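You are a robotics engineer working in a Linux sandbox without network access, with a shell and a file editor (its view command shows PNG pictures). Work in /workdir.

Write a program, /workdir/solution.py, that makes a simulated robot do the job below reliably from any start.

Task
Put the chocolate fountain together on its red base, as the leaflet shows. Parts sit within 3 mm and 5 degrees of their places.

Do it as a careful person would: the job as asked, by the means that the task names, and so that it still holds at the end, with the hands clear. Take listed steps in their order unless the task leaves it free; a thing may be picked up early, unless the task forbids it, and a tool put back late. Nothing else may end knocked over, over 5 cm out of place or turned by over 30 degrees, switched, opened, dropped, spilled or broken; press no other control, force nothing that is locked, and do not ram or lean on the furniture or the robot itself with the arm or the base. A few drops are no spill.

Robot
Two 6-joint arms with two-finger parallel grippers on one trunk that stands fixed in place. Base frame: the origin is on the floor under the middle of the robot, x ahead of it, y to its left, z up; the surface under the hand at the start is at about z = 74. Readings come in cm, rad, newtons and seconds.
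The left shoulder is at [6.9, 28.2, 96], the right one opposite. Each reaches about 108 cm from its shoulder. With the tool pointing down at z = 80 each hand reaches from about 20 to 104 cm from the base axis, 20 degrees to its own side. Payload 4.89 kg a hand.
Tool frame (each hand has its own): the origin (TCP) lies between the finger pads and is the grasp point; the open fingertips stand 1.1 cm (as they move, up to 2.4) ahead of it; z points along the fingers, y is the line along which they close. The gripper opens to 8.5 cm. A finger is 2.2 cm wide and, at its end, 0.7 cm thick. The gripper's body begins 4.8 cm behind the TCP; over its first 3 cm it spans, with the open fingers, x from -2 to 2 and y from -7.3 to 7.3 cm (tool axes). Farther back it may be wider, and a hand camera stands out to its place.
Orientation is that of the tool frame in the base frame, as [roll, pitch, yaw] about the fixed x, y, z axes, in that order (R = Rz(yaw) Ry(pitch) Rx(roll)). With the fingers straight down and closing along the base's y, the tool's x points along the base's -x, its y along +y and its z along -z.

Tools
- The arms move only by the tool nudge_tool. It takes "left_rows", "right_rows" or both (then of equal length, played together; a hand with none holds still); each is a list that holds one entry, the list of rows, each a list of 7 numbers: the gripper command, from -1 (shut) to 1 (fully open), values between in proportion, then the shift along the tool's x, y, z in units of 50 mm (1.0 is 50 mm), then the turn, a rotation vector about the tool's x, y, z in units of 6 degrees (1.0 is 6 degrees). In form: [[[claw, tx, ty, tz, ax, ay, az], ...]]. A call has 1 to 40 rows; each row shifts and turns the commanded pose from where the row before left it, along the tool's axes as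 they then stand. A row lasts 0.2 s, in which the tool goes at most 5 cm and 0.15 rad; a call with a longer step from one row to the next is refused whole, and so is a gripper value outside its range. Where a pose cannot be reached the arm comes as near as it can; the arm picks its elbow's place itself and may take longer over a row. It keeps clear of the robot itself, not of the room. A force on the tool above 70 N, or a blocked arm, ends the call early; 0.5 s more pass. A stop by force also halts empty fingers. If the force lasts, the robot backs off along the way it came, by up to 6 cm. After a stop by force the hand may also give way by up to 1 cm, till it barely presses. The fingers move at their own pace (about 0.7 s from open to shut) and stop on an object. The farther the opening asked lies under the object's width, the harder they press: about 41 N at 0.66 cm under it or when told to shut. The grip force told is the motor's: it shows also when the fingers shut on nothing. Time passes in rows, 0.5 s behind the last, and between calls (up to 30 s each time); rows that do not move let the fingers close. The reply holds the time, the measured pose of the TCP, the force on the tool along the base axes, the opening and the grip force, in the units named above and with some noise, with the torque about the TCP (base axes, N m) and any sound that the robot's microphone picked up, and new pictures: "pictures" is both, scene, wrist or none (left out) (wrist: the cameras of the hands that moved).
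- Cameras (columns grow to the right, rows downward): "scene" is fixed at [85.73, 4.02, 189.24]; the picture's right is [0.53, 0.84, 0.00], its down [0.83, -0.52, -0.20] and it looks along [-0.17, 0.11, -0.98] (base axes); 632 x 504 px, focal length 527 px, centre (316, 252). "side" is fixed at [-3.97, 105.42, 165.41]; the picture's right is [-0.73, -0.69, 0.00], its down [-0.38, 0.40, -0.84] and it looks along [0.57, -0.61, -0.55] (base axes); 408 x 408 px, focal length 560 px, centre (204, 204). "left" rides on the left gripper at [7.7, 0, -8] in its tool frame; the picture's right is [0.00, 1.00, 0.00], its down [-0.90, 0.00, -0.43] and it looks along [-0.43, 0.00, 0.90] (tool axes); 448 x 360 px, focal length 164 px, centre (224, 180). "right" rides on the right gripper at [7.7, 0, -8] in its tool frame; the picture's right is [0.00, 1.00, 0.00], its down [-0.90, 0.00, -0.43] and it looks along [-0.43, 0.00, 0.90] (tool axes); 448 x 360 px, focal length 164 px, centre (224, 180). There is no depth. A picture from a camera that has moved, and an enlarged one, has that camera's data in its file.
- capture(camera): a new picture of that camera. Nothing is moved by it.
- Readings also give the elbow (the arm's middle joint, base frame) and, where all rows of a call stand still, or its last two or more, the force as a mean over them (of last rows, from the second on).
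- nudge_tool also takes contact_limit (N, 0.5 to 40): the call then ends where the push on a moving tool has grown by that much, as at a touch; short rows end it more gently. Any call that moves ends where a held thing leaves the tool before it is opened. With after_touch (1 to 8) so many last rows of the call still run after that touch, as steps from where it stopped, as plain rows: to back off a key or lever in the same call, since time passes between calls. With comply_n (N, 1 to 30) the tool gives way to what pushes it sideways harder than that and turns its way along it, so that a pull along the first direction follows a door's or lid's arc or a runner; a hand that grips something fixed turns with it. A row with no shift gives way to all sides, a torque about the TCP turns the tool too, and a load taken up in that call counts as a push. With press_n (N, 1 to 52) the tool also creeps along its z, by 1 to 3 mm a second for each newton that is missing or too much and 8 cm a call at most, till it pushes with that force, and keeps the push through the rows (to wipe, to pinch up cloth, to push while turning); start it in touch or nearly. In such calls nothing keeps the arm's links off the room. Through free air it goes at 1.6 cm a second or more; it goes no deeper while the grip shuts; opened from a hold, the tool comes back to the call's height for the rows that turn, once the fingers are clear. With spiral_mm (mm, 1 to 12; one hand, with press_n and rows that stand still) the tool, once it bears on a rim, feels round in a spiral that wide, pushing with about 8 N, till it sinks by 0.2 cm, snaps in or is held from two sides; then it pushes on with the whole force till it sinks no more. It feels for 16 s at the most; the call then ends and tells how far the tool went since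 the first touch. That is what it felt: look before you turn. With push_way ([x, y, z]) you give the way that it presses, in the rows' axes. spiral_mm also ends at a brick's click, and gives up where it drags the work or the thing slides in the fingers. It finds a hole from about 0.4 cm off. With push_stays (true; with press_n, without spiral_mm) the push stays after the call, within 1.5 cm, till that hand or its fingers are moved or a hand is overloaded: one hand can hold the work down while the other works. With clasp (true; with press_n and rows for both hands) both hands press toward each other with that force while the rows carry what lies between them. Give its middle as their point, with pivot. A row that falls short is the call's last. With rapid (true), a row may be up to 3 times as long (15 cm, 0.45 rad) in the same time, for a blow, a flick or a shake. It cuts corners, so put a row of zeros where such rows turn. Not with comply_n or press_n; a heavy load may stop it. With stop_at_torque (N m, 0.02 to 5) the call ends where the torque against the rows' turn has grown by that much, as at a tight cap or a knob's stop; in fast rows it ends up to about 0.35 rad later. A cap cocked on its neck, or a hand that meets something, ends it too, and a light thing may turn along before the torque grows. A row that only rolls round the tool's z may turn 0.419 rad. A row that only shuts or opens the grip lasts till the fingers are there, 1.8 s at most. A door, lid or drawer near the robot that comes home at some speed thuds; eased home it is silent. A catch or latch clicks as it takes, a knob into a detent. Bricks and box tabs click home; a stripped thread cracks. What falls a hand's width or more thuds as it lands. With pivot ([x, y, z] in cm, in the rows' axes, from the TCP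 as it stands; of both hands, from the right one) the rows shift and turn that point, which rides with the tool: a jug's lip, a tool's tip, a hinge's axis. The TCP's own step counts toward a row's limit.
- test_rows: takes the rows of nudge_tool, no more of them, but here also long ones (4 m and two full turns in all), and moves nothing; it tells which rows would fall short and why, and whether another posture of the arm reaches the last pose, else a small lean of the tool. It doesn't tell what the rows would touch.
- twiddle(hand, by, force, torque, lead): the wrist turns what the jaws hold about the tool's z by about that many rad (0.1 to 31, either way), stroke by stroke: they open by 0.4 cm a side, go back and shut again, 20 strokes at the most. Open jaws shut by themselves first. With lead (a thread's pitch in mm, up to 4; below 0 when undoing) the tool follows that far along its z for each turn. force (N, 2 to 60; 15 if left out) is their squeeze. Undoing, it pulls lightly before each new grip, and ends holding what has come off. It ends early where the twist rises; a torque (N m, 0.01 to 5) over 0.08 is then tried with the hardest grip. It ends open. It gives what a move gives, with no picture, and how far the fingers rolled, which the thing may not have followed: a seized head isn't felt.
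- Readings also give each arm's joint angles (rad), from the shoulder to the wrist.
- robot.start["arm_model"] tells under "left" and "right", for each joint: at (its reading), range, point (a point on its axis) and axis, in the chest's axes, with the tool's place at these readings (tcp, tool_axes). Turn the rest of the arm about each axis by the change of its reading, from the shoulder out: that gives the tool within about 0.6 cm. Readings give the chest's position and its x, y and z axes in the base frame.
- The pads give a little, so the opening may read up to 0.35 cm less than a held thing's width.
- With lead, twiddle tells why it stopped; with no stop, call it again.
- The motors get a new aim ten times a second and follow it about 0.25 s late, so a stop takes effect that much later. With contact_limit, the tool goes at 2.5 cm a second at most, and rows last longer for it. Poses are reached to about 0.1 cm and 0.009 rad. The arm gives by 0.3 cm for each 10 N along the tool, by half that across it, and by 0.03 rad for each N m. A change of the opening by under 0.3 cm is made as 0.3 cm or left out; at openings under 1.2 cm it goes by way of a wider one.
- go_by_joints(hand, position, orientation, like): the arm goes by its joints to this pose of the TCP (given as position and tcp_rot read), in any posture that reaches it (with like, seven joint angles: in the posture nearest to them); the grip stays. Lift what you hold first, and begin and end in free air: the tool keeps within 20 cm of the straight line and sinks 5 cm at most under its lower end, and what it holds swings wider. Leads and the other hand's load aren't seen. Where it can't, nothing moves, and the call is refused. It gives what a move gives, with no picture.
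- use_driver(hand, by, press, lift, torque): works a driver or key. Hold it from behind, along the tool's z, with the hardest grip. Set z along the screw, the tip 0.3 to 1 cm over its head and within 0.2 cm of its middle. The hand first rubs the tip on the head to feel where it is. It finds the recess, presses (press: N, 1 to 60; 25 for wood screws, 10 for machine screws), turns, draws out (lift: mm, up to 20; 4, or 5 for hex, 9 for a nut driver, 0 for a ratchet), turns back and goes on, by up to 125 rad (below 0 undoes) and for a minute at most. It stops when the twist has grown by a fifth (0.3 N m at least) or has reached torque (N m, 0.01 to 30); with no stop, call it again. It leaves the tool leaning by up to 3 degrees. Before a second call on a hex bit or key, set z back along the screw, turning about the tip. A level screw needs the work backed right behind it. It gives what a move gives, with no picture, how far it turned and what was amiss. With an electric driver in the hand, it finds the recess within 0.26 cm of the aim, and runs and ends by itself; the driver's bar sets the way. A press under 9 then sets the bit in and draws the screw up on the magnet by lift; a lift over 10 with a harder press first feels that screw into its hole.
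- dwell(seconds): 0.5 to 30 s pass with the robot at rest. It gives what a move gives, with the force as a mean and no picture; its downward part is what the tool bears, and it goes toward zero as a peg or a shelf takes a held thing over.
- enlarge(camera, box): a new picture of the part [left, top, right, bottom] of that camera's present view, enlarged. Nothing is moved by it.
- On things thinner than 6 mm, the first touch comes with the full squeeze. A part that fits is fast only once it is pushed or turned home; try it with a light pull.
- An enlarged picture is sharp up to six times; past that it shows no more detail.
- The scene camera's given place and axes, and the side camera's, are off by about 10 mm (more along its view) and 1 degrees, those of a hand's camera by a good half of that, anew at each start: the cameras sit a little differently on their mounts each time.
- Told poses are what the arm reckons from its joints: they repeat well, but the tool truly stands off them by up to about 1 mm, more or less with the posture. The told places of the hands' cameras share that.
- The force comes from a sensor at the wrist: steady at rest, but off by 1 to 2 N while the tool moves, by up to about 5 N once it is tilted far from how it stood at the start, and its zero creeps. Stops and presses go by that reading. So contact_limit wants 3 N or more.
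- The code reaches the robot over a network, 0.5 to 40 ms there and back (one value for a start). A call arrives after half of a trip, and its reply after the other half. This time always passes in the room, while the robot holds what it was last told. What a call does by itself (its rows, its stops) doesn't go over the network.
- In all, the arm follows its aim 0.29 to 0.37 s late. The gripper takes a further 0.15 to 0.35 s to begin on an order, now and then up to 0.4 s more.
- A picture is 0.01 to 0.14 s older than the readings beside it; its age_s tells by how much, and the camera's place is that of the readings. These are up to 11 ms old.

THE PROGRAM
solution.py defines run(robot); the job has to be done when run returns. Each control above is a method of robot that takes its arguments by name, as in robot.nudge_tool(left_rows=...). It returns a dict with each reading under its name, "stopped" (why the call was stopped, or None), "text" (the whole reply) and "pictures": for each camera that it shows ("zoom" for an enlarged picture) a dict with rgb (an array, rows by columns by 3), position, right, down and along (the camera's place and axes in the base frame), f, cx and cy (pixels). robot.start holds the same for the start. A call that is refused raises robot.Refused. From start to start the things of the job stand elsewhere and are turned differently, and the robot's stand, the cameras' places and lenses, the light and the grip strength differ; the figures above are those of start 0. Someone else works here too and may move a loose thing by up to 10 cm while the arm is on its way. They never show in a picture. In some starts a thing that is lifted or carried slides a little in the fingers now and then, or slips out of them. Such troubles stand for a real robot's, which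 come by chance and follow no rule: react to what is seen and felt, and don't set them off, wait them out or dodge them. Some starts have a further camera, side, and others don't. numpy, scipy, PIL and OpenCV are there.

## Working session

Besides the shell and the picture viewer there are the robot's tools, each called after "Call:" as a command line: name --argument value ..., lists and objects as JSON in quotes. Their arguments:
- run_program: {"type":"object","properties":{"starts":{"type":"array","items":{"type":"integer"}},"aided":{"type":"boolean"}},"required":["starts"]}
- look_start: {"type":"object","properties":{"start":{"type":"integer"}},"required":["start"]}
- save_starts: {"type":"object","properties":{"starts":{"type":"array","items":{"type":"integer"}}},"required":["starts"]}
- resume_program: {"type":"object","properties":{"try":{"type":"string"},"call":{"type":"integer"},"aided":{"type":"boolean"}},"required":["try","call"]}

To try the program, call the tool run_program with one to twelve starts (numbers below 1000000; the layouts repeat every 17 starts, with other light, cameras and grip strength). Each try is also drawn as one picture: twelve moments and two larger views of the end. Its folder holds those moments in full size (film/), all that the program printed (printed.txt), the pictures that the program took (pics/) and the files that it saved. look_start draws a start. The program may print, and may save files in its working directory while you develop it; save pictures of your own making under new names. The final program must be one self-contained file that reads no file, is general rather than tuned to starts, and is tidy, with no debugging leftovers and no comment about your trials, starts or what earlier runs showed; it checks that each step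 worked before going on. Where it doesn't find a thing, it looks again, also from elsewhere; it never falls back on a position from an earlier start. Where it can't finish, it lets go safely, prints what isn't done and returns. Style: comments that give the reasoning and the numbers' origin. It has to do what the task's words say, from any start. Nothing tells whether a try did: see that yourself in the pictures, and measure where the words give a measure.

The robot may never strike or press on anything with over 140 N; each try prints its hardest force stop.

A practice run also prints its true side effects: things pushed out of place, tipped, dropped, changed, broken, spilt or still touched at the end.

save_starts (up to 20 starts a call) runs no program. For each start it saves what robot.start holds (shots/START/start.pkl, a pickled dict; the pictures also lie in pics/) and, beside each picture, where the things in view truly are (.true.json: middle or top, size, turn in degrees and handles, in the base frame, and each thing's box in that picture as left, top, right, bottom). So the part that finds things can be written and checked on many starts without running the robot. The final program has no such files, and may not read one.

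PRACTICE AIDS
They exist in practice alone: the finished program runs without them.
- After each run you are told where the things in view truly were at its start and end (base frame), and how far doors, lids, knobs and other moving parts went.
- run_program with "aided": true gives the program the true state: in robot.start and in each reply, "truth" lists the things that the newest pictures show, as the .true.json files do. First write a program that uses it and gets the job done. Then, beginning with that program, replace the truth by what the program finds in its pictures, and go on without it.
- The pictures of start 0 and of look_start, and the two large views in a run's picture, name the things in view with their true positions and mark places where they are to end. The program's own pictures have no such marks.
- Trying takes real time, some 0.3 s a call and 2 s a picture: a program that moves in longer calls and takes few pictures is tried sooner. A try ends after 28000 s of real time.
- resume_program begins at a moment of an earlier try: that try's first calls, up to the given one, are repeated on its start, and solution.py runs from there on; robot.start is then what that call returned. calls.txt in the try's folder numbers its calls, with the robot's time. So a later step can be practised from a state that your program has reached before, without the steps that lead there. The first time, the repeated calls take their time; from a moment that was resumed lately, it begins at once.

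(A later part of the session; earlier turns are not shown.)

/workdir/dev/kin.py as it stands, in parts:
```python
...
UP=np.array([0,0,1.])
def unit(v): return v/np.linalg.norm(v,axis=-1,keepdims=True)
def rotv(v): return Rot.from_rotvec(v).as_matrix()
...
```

Call:
run_program --starts '[0]' --aided true

```text
start 0: the program ran to its end; ended at 39 s after 96 calls; force stops 0; side effects: none; picture: runs/003_start0/film.png
truly, at the start (base frame, cm): fountain base middle [71.5, 10.0, 80.5], turned -90.0 degrees; fountain basin middle [73.5, -11.5, 76.6], turned -90.0 degrees; spiral auger middle [64.0, -25.0, 83.4], turned -90.0 degrees; fountain column middle [79.5, -28.5, 83.8], turned 165.0 degrees; large fountain tier middle [77.0, 30.0, 77.2], turned -90.0 degrees; medium fountain tier middle [65.5, 43.5, 77.0], turned -90.0 degrees; small fountain tier middle [56.0, 26.4, 76.8], turned -171.0 degrees; fountain crown middle [78.5, 51.7, 76.7], turned -131.0 degrees; blue fountain board middle [71.5, 10.0, 75.8], turned -90.0 degrees
truly, at the end (base frame, cm): fountain base middle [71.5, 10.0, 80.5], turned -90.0 degrees; fountain basin middle [73.5, -11.5, 76.6], turned -90.0 degrees; spiral auger middle [64.0, -25.0, 83.4], turned -90.0 degrees; fountain column middle [79.5, -28.5, 83.8], turned 165.0 degrees; large fountain tier middle [77.0, 30.0, 77.2], turned -90.0 degrees; medium fountain tier middle [65.5, 43.5, 77.0], turned -90.0 degrees; small fountain tier middle [56.0, 26.4, 76.8], turned -171.0 degrees; fountain crown middle [78.5, 51.7, 76.7], turned -131.0 degrees
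1  -0.0042  0.0049] None t 12.2 F [-0.2, -0.3, -0.4]
real 5.190771579742432 4.209755182266235
right move [ 64. -25.  99.] err [-0.01 -0.06 -0.01] [0.0046 0.002  0.0016] None t 14.2 F [0.2, 0.0, 0.3]
real 2.374558210372925 2.3567211627960205
right move [ 78. -28. 100.] err [-0.02  0.05 -0.01] [-0.0017  0.0044 -0.0016] None t 16.0 F [0.2, 0.1, 0.1]
real 3.510425329208374 2.433253526687622
right move [ 60. -12. 100.] err [ 0.   -0.03 -0.11] [-0.0011 -0.0054  0.0014] None t 18.2 F [0.3, -0.2, -0.3]
real 4.113161325454712 3.626429796218872
right move [ 55. -35. 105.] err [-0.05 -0.06 -0.06] [0.0016 0.002  0.0006] None t 21.0 F [-0.2, -0.1, 0.1]
real 4.017193794250488 1.010303020477295
left move [66. 35. 92.] err [-0.02 -0.08  0.06] [-0.0016  0.     -0.0056] None t 22.7 F [-0.1, 0.5, -0.2]
real 3.1231002807617188 4.9922873973846436
left move [74. 30. 86.] err [ 0.    0.14 -0.04] [ 0.0016 -0.007   0.0036] None t 25.1 F [-0.2, 0.2, -0.2]
real 3.0508131980895996 3.8177216053009033
left move [65. 43. 85.] err [ 0.11 -0.13  0.  ] [ 0.0015  0.005  -0.0006] None t 28.0 F [0.0, 0.3, 0.0]
real 4.095020771026611 2.8110971450805664
left move [75. 50. 85.] err [0.07 0.02 0.02] [-0.003   0.0043  0.0016] None t 30.4 F [-0.6, 0.1, -0.4]
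real 3.4378244876861572 3.0803329944610596
left move [55. 27. 85.] err [-0.19  0.05 -0.15] [ 0.0036 -0.001  -0.0056] None t 32.8 F [-0.1, 0.5, -0.7]
real 4.8117756843566895 3.569958209991455
left move [62. 32. 88.] err [0.06 0.05 0.02] [-0.0024  0.0008  0.0044] None t 35.7 F [-0.4, 0.1, -0.5]
real 5.582689046859741 3.004843235015869
left move [ 50.  45. 105.] err [-0.14 -0.02 -0.08] [ 0.0016 -0.005  -0.0016] None t 38.5 F [0.2, 0.0, -0.8]
real 3.5181570053100586 0.9232292175292969
t: 38.5
left_position: [49.86, 44.98, 104.92]
left_tcp_rot: [3.14, 0.005, 3.14]
left_wrist_force: [0.2, 0.0, -0.8]
left_ft_torque: [0.0, 0.02, -0.01]
left_opening: 8.51
left_gripper_force: 0.1
left_joint angles: [-0.377, -0.152, 0.0, 1.953, 1.806, 1.571, -0.379]
left_elbow: [0.3, 38.98, 138.01]
right_position: [54.97, -34.98, 104.94]
right_tcp_rot: [3.141, -0.002, 3.14]
right_wrist_force: [-0.2, -0.5, -0.8]
right_ft_torque: [0.07, -0.03, -0.01]
right_opening: 8.51
right_gripper_force: 0.0
right_joint angles: [-0.133, -0.009, 0.0, 1.82, 1.808, 1.571, -0.131]
right_elbow: [5.69, -41.31, 138.51]
left joints allow a turn about the tool's z of: [2.618, -3.316]
chest position: [0.03, -0.0, 95.99]
chest axes: [[1.0, 0.0001, 0.0], [-0.0001, 1.0, -0.0001], [0.0, 0.0001, 1.0]]
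```

```bash
cd /workdir; cat runs/003*/printed.txt
```

```text
left move [ 60.  45. 105.] err [ 0.02  0.   -0.01] [-0.0036 -0.      0.0036] None t 1.5 F [-0.1, -0.1, -0.3]
real 2.1252524852752686 0.8930342197418213
right move [ 62. -12. 100.] err [0.02 0.06 0.02] [-0.0016  0.002   0.0006] None t 2.8 F [-0.1, -0.8, 0.4]
real 2.8277153968811035 3.272470235824585
right move [ 68. -11.  88.] err [-0.06 -0.09  0.04] [0.0006 0.002  0.0006] None t 4.4 F [0.3, -0.3, 0.1]
real 3.1158101558685303 3.5543148517608643
right move [66. -5. 96.] err [-0.02  0.01 -0.02] [ 0.0015 -0.0044 -0.0024] None t 7.2 F [0.0, -0.4, -0.5]
real 3.892049551010132 2.881897211074829
right move [68.  6. 96.] err [0.04 0.03 0.06] [-0.0024  0.0008 -0.0044] None t 9.3 F [0.4, -0.9, 0.0]
real 3.8038179874420166 1.6791117191314697
right move [56. -8. 92.] err [ 0.1  -0.03 -0.1 ] [-0.001  -0.0042  0.0049] None t 12.2 F [-0.2, -0.3, -0.4]
real 5.190771579742432 4.209755182266235
right move [ 64. -25.  99.] err [-0.01 -0.06 -0.01] [0.0046 0.002  0.0016] None t 14.2 F [0.2, 0.0, 0.3]
real 2.374558210372925 2.3567211627960205
right move [ 78. -28. 100.] err [-0.02  0.05 -0.01] [-0.0017  0.0044 -0.0016] None t 16.0 F [0.2, 0.1, 0.1]
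real 3.510425329208374 2.433253526687622
right move [ 60. -12. 100.] err [ 0.   -0.03 -0.11] [-0.0011 -0.0054  0.0014] None t 18.2 F [0.3, -0.2, -0.3]
real 4.113161325454712 3.626429796218872
right move [ 55. -35. 105.] err [-0.05 -0.06 -0.06] [0.0016 0.002  0.0006] None t 21.0 F [-0.2, -0.1, 0.1]
real 4.017193794250488 1.010303020477295
left move [66. 35. 92.] err [-0.02 -0.08  0.06] [-0.0016  0.     -0.0056] None t 22.7 F [-0.1, 0.5, -0.2]
real 3.1231002807617188 4.9922873973846436
left move [74. 30. 86.] err [ 0.    0.14 -0.04] [ 0.0016 -0.007   0.0036] None t 25.1 F [-0.2, 0.2, -0.2]
real 3.0508131980895996 3.8177216053009033
left move [65. 43. 85.] err [ 0.11 -0.13  0.  ] [ 0.0015  0.005  -0.0006] None t 28.0 F [0.0, 0.3, 0.0]
real 4.095020771026611 2.8110971450805664
left move [75. 50. 85.] err [0.07 0.02 0.02] [-0.003   0.0043  0.0016] None t 30.4 F [-0.6, 0.1, -0.4]
real 3.4378244876861572 3.0803329944610596
left move [55. 27. 85.] err [-0.19  0.05 -0.15] [ 0.0036 -0.001  -0.0056] None t 32.8 F [-0.1, 0.5, -0.7]
real 4.8117756843566895 3.569958209991455
left move [62. 32. 88.] err [0.06 0.05 0.02] [-0.0024  0.0008  0.0044] None t 35.7 F [-0.4, 0.1, -0.5]
real 5.582689046859741 3.004843235015869
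left move [ 50.  45. 105.] err [-0.14 -0.02 -0.08] [ 0.0016 -0.005  -0.0016] None t 38.5 F [0.2, 0.0, -0.8]
real 3.5181570053100586 0.9232292175292969
t: 38.5
left_position: [49.86, 44.98, 104.92]
left_tcp_rot: [3.14, 0.005, 3.14]
left_wrist_force: [0.2, 0.0, -0.8]
left_ft_torque: [0.0, 0.02, -0.01]
left_opening: 8.51
left_gripper_force: 0.1
left_joint angles: [-0.377, -0.152, 0.0, 1.953, 1.806, 1.571, -0.379]
left_elbow: [0.3, 38.98, 138.01]
right_position: [54.97, -34.98, 104.94]
right_tcp_rot: [3.141, -0.002, 3.14]
right_wrist_force: [-0.2, -0.5, -0.8]
right_ft_torque: [0.07, -0.03, -0.01]
right_opening: 8.51
right_gripper_force: 0.0
right_joint angles: [-0.133, -0.009, 0.0, 1.82, 1.808, 1.571, -0.131]
right_elbow: [5.69, -41.31, 138.51]
left joints allow a turn about the tool's z of: [2.618, -3.316]
chest position: [0.03, -0.0, 95.99]
chest axes: [[1.0, 0.0001, 0.0], [-0.0001, 1.0, -0.0001], [0.0, 0.0001, 1.0]]
```

```bash
cd /workdir; cat > dev/sheet.py <<'EOF'
import cv2,numpy as np
def sheet(ims,fn,cols=4,size=(448,360),labels=None):
    rows=(len(ims)+cols-1)//cols
    W=np.zeros((rows*size[1],cols*size[0],3),np.uint8)
    for j,im in enumerate(ims):
        s=min(size[0]/im.shape[1],size[1]/im.shape[0])
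        if s!=1: im=cv2.resize(im,None,fx=s,fy=s,interpolation=cv2.INTER_AREA if s<1 else cv2.INTER_CUBIC)
        im=np.ascontiguousarray(im[:size[1],:size[0]])
        if labels: cv2.putText(im,str(labels[j]),(3,14),0,.5,(255,0,255),1,cv2.LINE_AA)
        y,x=size[1]*(j//cols),size[0]*(j%cols)
        W[y:y+im.shape[0],x:x+im.shape[1]]=im
    cv2.imwrite(fn,W[...,::-1])
EOF
cd dev; python3 -c "
from sheet import *
import pickle
S=pickle.load(open('../runs/003_start0/shots.pkl','rb'))
L=[f'{i} {s[\"cam\"]} {s[\"tag\"]} {s[\"f\"]:.0f}' for i,s in enumerate(S)]
print(len(S))
sheet([s['rgb'] for s in S[1:17]],'../pics/a.png',labels=L[1:17])
sheet([s['rgb'] for s in S[17:32]],'../pics/b.png',labels=L[17:32])
sheet([s['rgb'] for s in S[32:52]],'../pics/c.png',labels=L[32:52])
"
```

```text
79
```

View /workdir/pics/a.png

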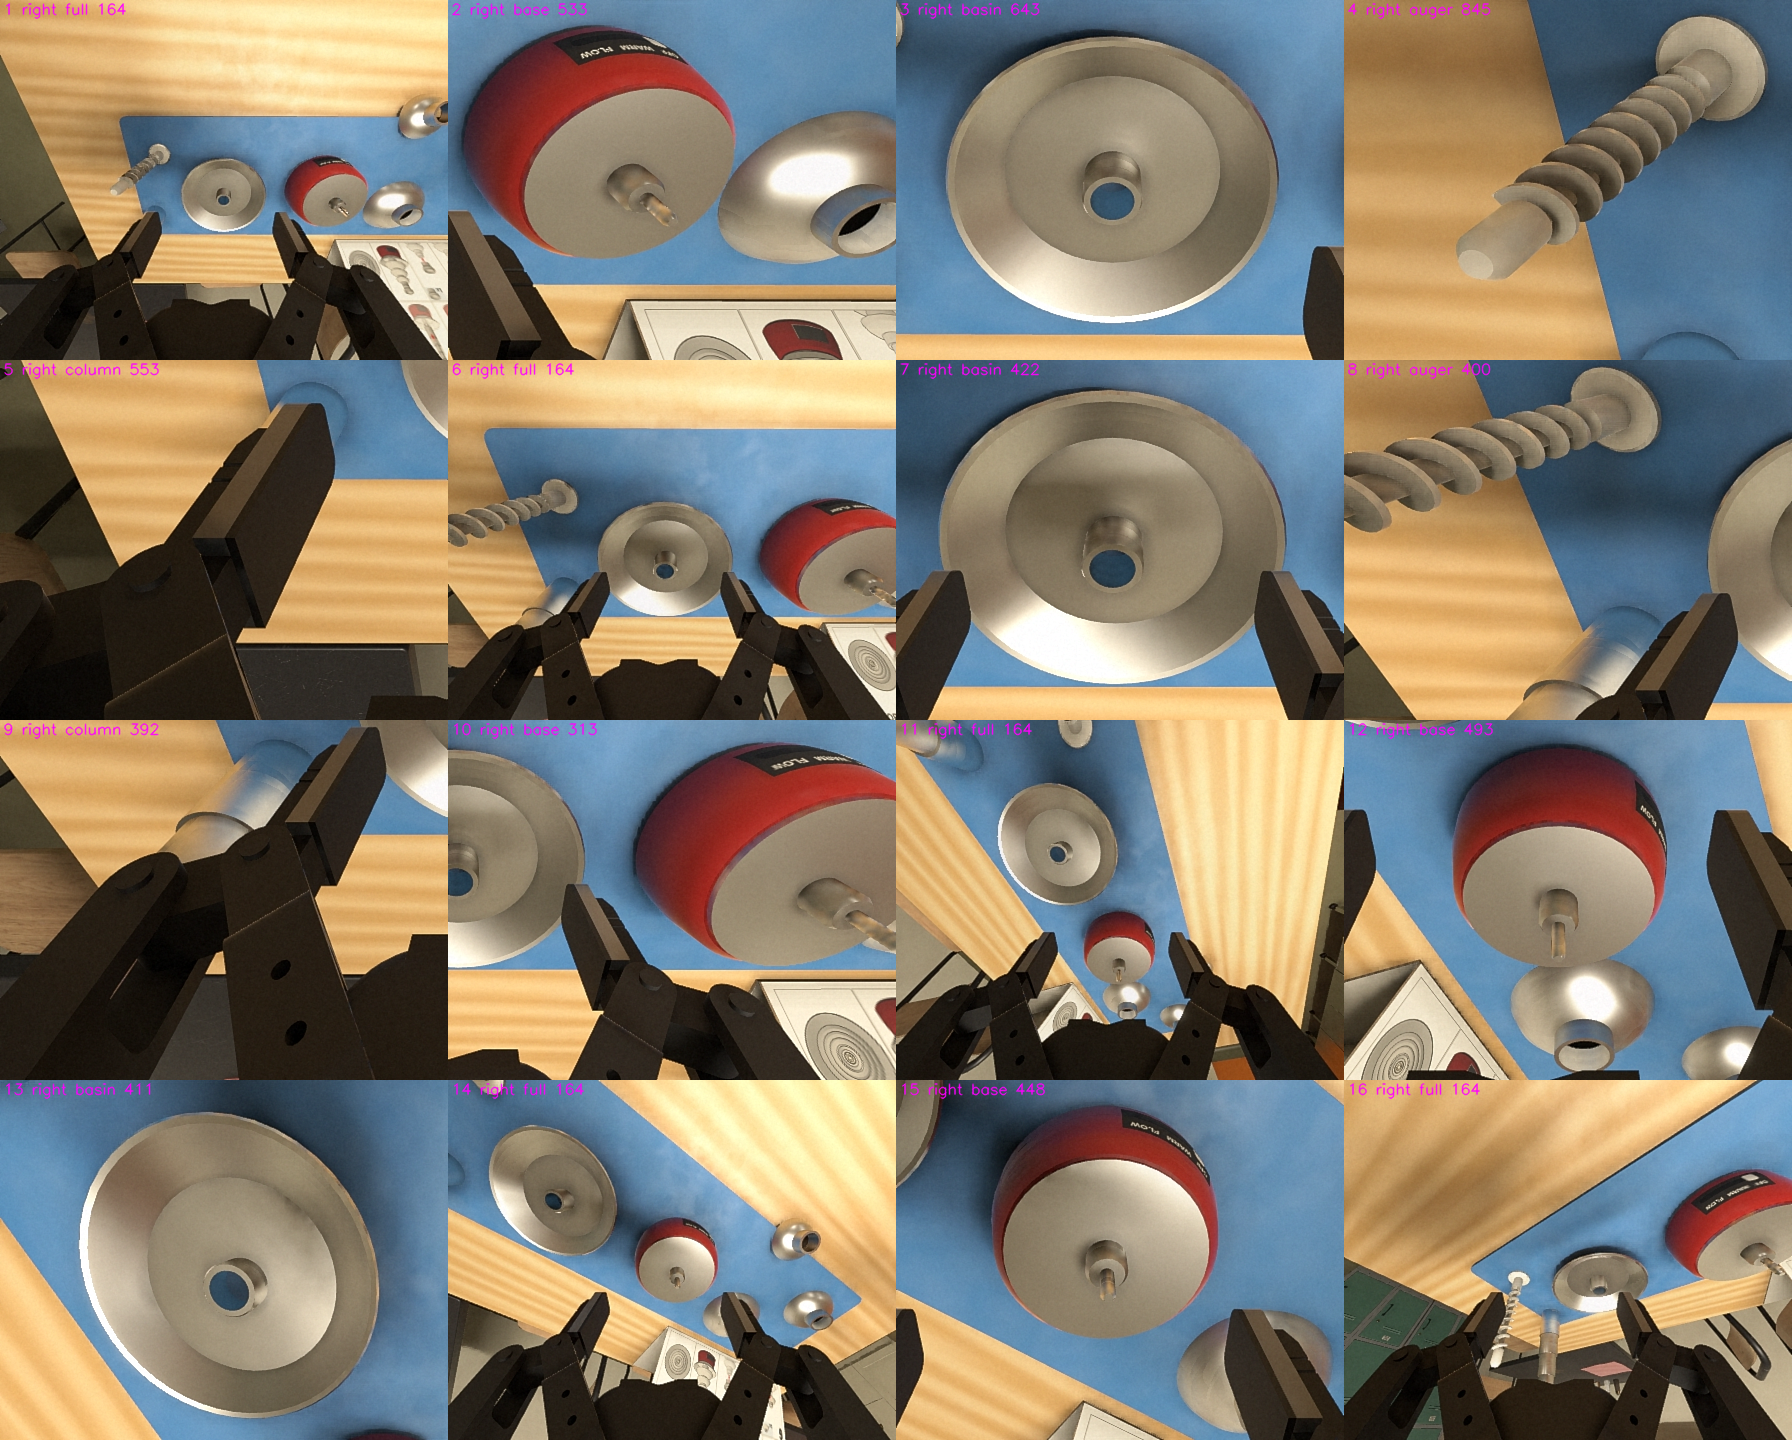

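View /workdir/pics/b.png

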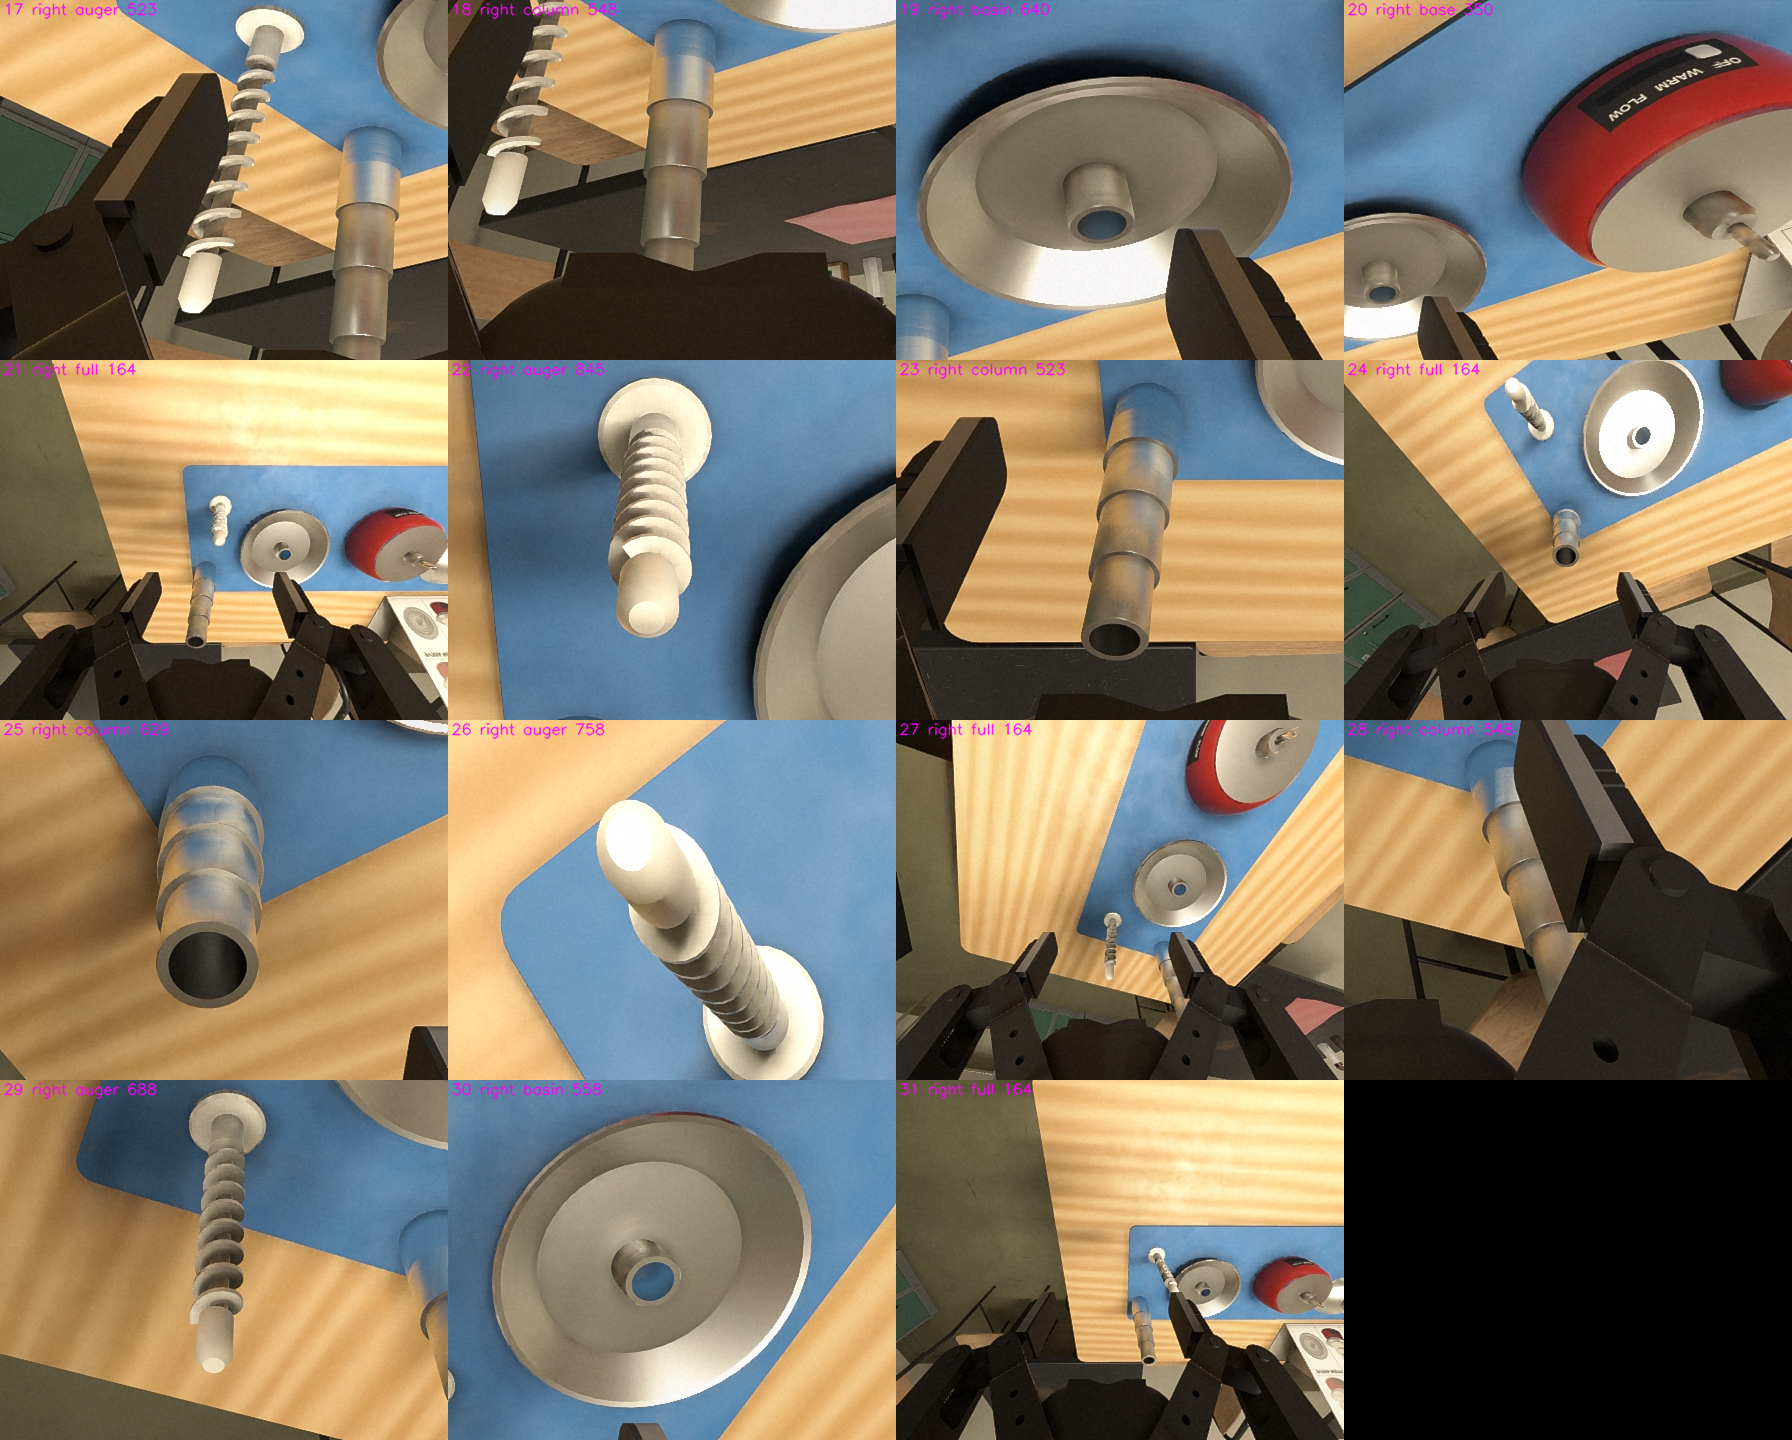

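View /workdir/pics/c.png

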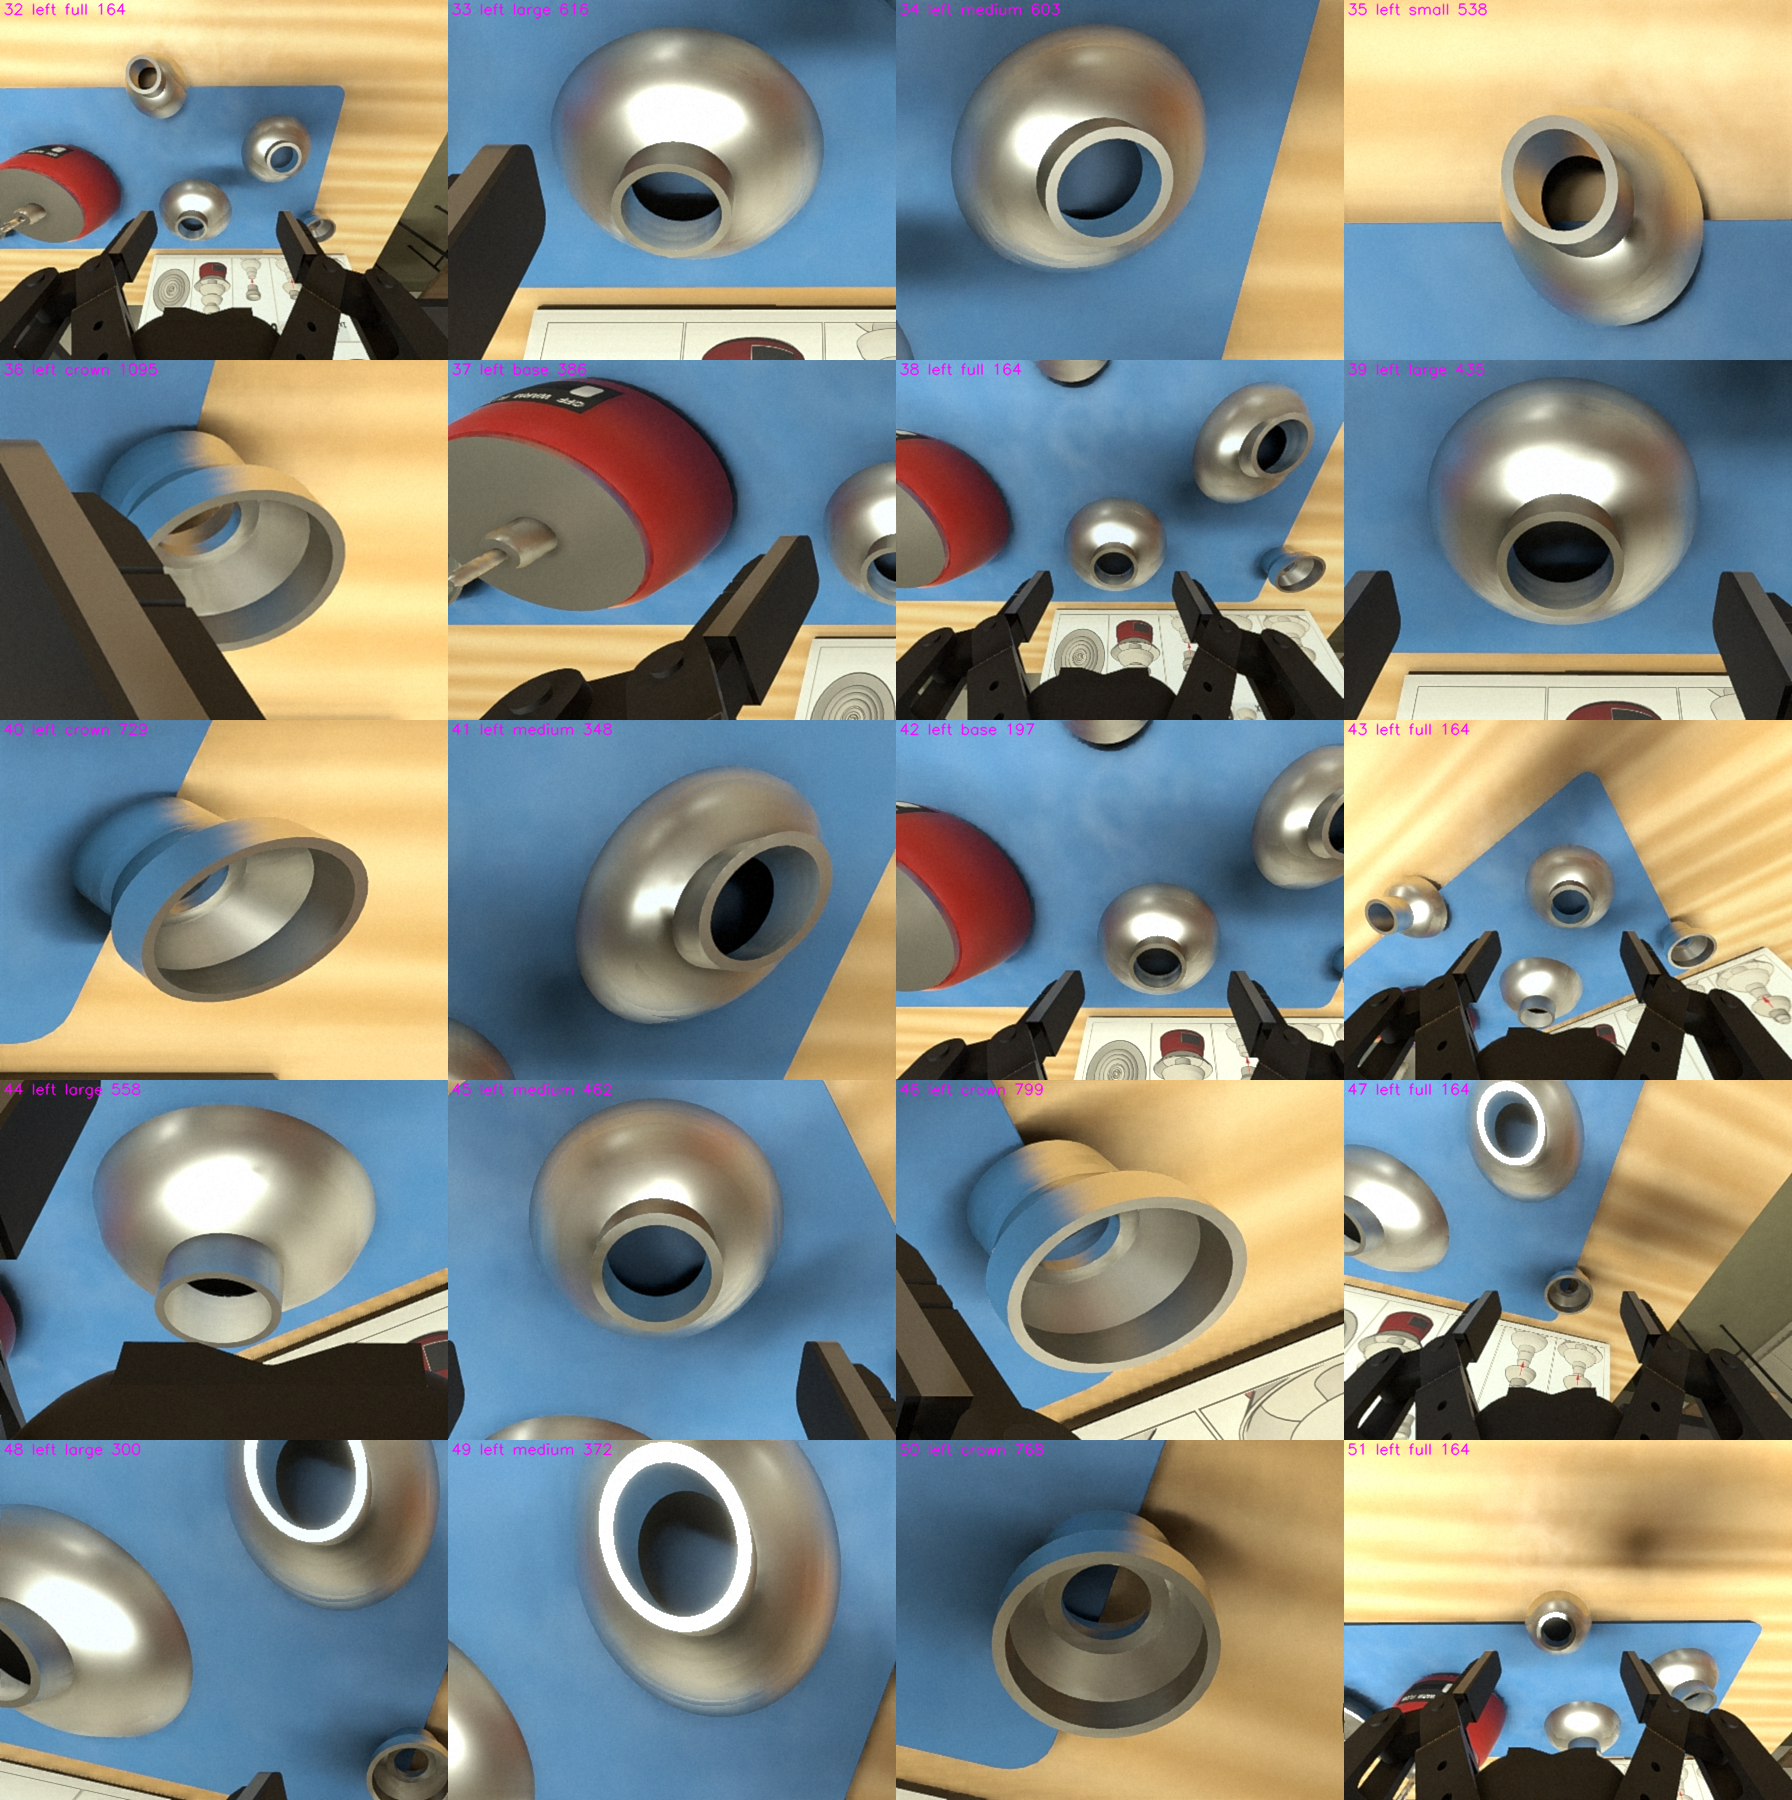

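```bash
cd /workdir
cd dev; cat > meas.py <<'EOF'
# offline: calibrate the cameras of run 003 on circles, then map (r,z) edge scores
from kin import *
from sheet import sheet
import cv2,pickle
from scipy.optimize import least_squares
from scipy.ndimage import map_coordinates
S=pickle.load(open('../runs/003_start0/shots.pkl','rb'))
POS=dict(base=[71.5,10,75],basin=[73.5,-11.5,75],auger=[64,-25,75.6],column=[79.5,-28.5,75],large=[77,30,75],medium=[65.5,43.5,75],crown=[78.5,51.7,75])
def campose(s,m):
    R=np.c_[s['right'],s['down'],s['along']]
    return s['position']+R@m[:3],R@rotv(m[3:])
def pr(s,m,X):
    c,R=campose(s,m);d=(X-c)@R
    return d[...,:2]/d[...,2:]*s['f']+[s['cx'],s['cy']]-.5
def field(s,sig=1.):
    im=cv2.GaussianBlur(np.sqrt(s['rgb'].astype(np.float32)+8)*16,(0,0),sig)
    gx=cv2.Sobel(im,-1,1,0)/8;gy=cv2.Sobel(im,-1,0,1)/8
    return (gx*gx).sum(2),(gx*gy).sum(2),(gy*gy).sum(2)
def circ(p,r,z,n=120):
    a=np.arange(n)*2*np.pi/n;e=np.c_[np.cos(a),np.sin(a),0*a]
    return np.array(p)+e*r+[0,0,z],np.cross(UP,e)
def norm2(s,m,X,T):
    u=pr(s,m,X);t=unit(pr(s,m,X+T*.01)-u);return u,np.stack([t[...,1],-t[...,0]],-1)
def strength(F,u,n):
    a,b,c=[map_coordinates(f,[u[...,1],u[...,0]],order=1,cval=0) for f in F]
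    al=a*n[...,0]**2+2*b*n[...,0]*n[...,1]+c*n[...,1]**2
    return al,a+c
def score(F,u,n):
    al,t=strength(F,u,n);return (2*al-t)/(t+6)
if __name__=='__main__':
    C={'base':[(6,7.5)],'basin':[(9.2,3.1),(6.35,.3),(1.25,3.0)],'large':[(2.6,4.5),(2.25,4.5)],'medium':[(2.3,4.1),(1.95,4.1)],'crown':[(2.7,3.5),(2.4,3.5)]}
    M={c:np.zeros(6) for c in ['left','right','scene','side']}
    use=[s for s in S if s['tag'] in C and s['f']>300]
    for s in use:s['F']=field(s,1.5);s['F1']=field(s,.8)
    keys=[(n,i) for n in C for i in range(len(C[n]))]
    cams=list(M)
    def unpack(x):
        M={c:x[6*i:6*i+6] for i,c in enumerate(cams)};D={k:x[24+2*i:26+2*i] for i,k in enumerate(keys)}
        o=24+2*len(keys);P={n:np.array(POS[n])+[*x[o+2*i:o+2*i+2],0] for i,n in enumerate(C)}
        return M,D,P
    x0=np.r_[np.zeros(24),np.ravel([C[n][i] for n,i in keys]),np.zeros(2*len(C))];x=x0.copy()
    sig=np.r_[np.tile([1,1,1,.02,.02,.02],4),np.ravel([[.3,.01 if n in('large','medium','crown') else .5] for n,i in keys]),np.ones(2*len(C))*.05]
    for it,(W,w) in enumerate([(70,8),(30,6),(8,5),(3,4),(0,3),(0,3),(0,2)]):
        M,D,P=unpack(x);obs=[]
        for s in use:
            n=s['tag'];m=M[s['cam']]
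            cs=[circ(P[n],*D[n,i]) for i in range(len(C[n]))]
            u,nn=norm2(s,m,np.vstack([c[0] for c in cs]),np.vstack([c[1] for c in cs]))
            g=np.stack(np.meshgrid(np.arange(-W,W+1,1.+(W>10)),np.arange(-W,W+1,1.+(W>10))),-1).reshape(-1,1,2)
            sc=score(s['F'],u[::3]+g,nn[::3]).mean(1);d=g[sc.argmax(),0]
            t=np.arange(-w,w+.01,.25)
            al,tt=strength(s['F1'],(u+d)[:,None]+t[:,None]*nn[:,None],nn[:,None])
            k=(al*np.exp(-(t/w)**2)).argmax(1);ok=(al[np.arange(len(k)),k]>10)&(k>0)&(k<len(t)-1)
            obs.append((s,u+d+t[k][:,None]*nn,nn,ok))
        def res(x):
            M,D,P=unpack(x);out=[]
            for s,e,nn,ok in obs:
                n=s['tag'];X=np.vstack([circ(P[n],*D[n,i])[0] for i in range(len(C[n]))])
                out.append(((pr(s,M[s['cam']],X)-e)*nn).sum(1)[ok])
            return np.r_[np.concatenate(out),np.tile((x-x0)/sig*.3,30)]
        r=least_squares(res,x,loss='cauchy',f_scale=w/3,x_scale=sig,max_nfev=25);x=r.x
        print(it,np.median(np.abs(r.fun)))
    M,D,P=unpack(x)
    for d in(M,D,P):
        for k,v in d.items():print(k,np.round(v,3))
    pickle.dump((M,P),open('cal0.pkl','wb'))
    ims=[]
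    for s in use[::2]:
        im=s['rgb'].copy();n=s['tag']
        for i in range(len(C[n])):
            for u in pr(s,M[s['cam']],circ(P[n],*D[n,i],40)[0]):cv2.circle(im,tuple((u*16).astype(int)),20,(0,255,0),-1,cv2.LINE_AA,4)
        ims.append(im)
    sheet(ims,'../pics/a.png',5,(358,288))
EOF
time python3 meas.py
```

```text
0 0.41913935015969206
1 0.30562343813238924
2 0.2730136926853455
3 0.25817819727841407
4 0.24539191038505082
5 0.24800656953613467
6 0.23884279836263606
left [ 0.644  0.262 -0.175  0.005 -0.006 -0.001]
right [ 0.53  -0.256 -0.774 -0.007  0.004 -0.009]
scene [ 0.019 -0.438 -2.566 -0.004  0.009 -0.005]
side [ 0.263 -0.21   0.036 -0.014 -0.007 -0.011]
('base', 0) [6.069 6.757]
('basin', 0) [9.436 2.467]
('basin', 1) [6.449 0.291]
('basin', 2) [1.225 3.1  ]
('large', 0) [2.6   4.488]
('large', 1) [2.177 4.5  ]
('medium', 0) [2.306 4.105]
('medium', 1) [1.876 4.111]
('crown', 0) [2.694 3.498]
('crown', 1) [2.383 3.499]
base [71.389 10.244 75.   ]
basin [ 73.501 -11.372  75.   ]
large [76.863 30.171 75.   ]
medium [65.326 43.642 75.   ]
crown [78.292 51.863 75.   ]
real	0m40.820s
user	0m45.128s
sys	0m3.921s
```

View /workdir/pics/a.png

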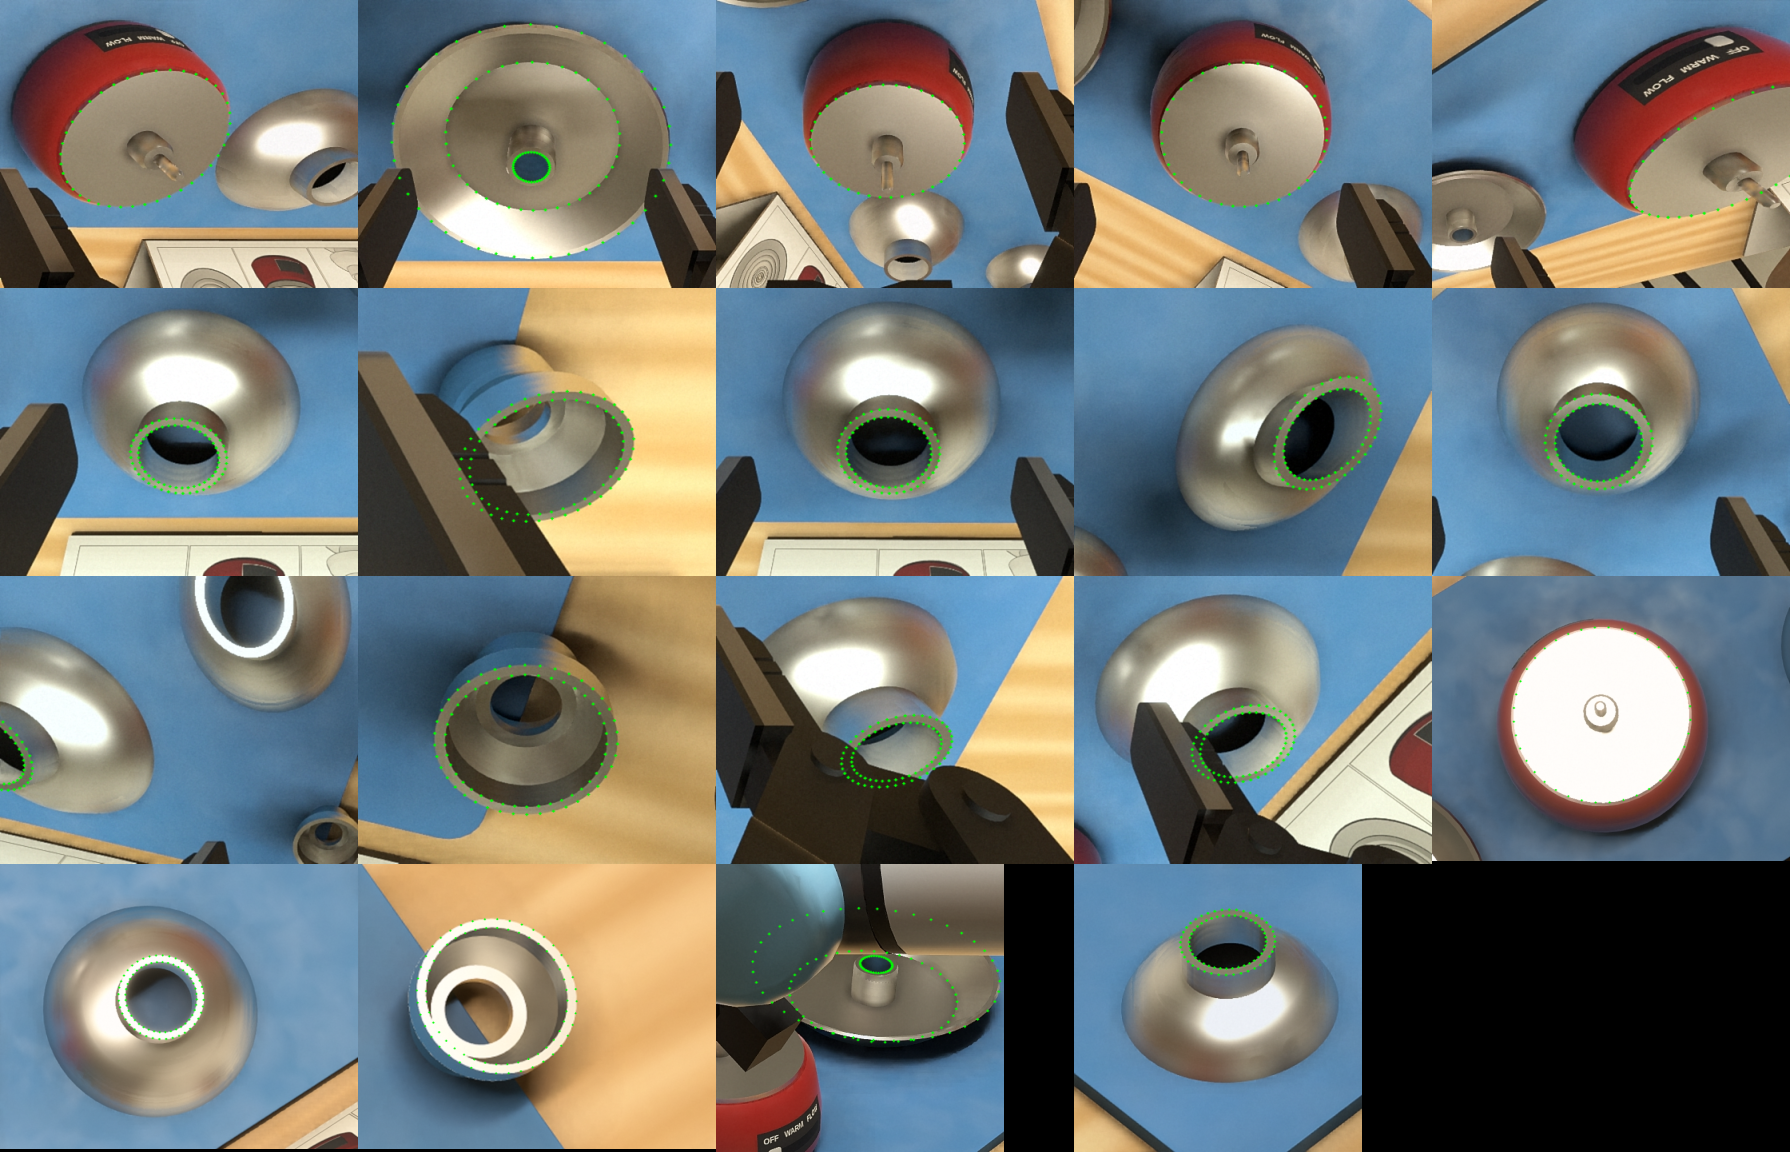

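```bash
cd /workdir/dev; cat > meas2.py <<'EOF'
from meas import *
from scipy.ndimage import maximum_filter
M,P=pickle.load(open('cal0.pkl','rb'))
P['auger']=np.array(POS['auger'])+[-.03,.08,0];P['column']=np.array(POS['column'])+[.03,.08,0]
maps=[]
for n,(R,Z) in dict(base=(8,11.6),basin=(9.8,3.8),large=(7.2,5),medium=(5.8,4.6),crown=(3,4),column=(2.8,18.2),auger=(2.5,16.2)).items():
    use=[s for s in S if s['tag']==n and s['f']>300]
    rs=np.arange(.2,R,.025);zs=np.arange(-.7,Z,.04);acc=np.zeros((len(zs),len(rs)))
    X1,T=circ([0,0,0],1,0,72)
    for s in use:
        F=field(s,.9)
        for i,z in enumerate(zs):
            X=P[n]+rs[:,None,None]*X1+[0,0,z]
            u,nn=norm2(s,M[s['cam']],X,T)
            acc[i]+=score(F,u,nn).mean(1)/len(use)
    mx=(maximum_filter(acc,(9,9))==acc)
    pk=sorted([(acc[i,j],rs[j],zs[i]) for i,j in zip(*np.nonzero(mx))],reverse=True)[:12]
    print(n,len(use),' '.join(f'({r:.2f},{z:.2f}):{a:.2f}' for a,r,z in pk))
    maps.append(cv2.resize(np.clip(acc[::-1]*500+30,0,255).astype(np.uint8),None,fx=1,fy=1.6))
W=np.zeros((800,1500),np.uint8);x=0
for m in maps: W[-m.shape[0]:,x:x+m.shape[1]]=m[:,:1500-x];x+=m.shape[1]
cv2.imwrite('../pics/a.png',W)
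EOF
time python3 meas2.py
```

```text
base 10 (6.07,6.78):0.65 (7.57,0.06):0.45 (7.62,0.54):0.44 (7.65,0.82):0.44 (7.17,4.58):0.35 (6.82,5.94):0.34 (7.62,1.58):0.34 (7.17,4.22):0.34 (7.40,3.66):0.33 (1.20,6.78):0.32 (7.40,3.30):0.32 (6.97,5.58):0.31
basin 7 (1.25,3.10):0.98 (9.42,2.46):0.84 (6.42,0.30):0.82 (1.57,3.10):0.73 (8.92,2.54):0.70 (8.97,2.90):0.54 (1.77,0.38):0.41 (2.07,1.06):0.39 (1.82,1.38):0.31 (1.27,0.14):0.24 (8.77,-0.38):0.22 (0.67,1.98):0.20
large 8 (2.20,4.46):0.72 (6.80,-0.02):0.69 (2.57,4.50):0.68 (2.27,2.62):0.56 (2.55,2.78):0.46 (3.55,-0.50):0.43 (5.80,1.46):0.35 (6.32,0.94):0.35 (2.90,3.38):0.33 (5.52,1.78):0.32 (1.40,3.62):0.26 (1.60,3.30):0.26
medium 7 (1.90,4.10):0.90 (2.30,4.10):0.85 (5.40,0.02):0.71 (1.92,2.18):0.61 (2.32,2.54):0.55 (5.02,0.82):0.46 (1.55,3.06):0.45 (2.15,3.54):0.42 (4.70,1.22):0.41 (2.85,-0.10):0.33 (2.62,-0.22):0.33 (1.57,1.90):0.31
crown 6 (2.67,3.50):0.90 (2.40,3.50):0.88 (1.17,1.50):0.54 (2.57,2.34):0.50 (2.37,2.54):0.48 (1.65,1.50):0.44 (1.90,-0.10):0.42 (1.10,1.18):0.37 (2.02,2.86):0.36 (0.92,1.74):0.29 (1.02,1.98):0.27 (1.40,1.26):0.25
column 8 (1.15,17.46):0.35 (2.45,6.10):0.31 (1.52,17.46):0.31 (2.15,6.02):0.29 (2.47,-0.06):0.25 (2.12,10.30):0.25 (1.87,10.30):0.23 (1.57,14.14):0.22 (2.47,0.30):0.22 (1.80,14.18):0.22 (1.77,-0.38):0.16 (2.00,-0.10):0.15
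auger 8 (2.20,-0.30):0.67 (0.97,-0.06):0.37 (0.47,15.54):0.31 (0.62,15.10):0.26 (0.95,13.06):0.25 (1.82,0.58):0.24 (1.40,0.50):0.23 (1.02,3.74):0.21 (1.05,5.38):0.20 (1.20,6.14):0.20 (1.02,5.10):0.20 (1.12,3.34):0.20
real	1m0.089s
user	0m59.471s
sys	0m0.788s
```

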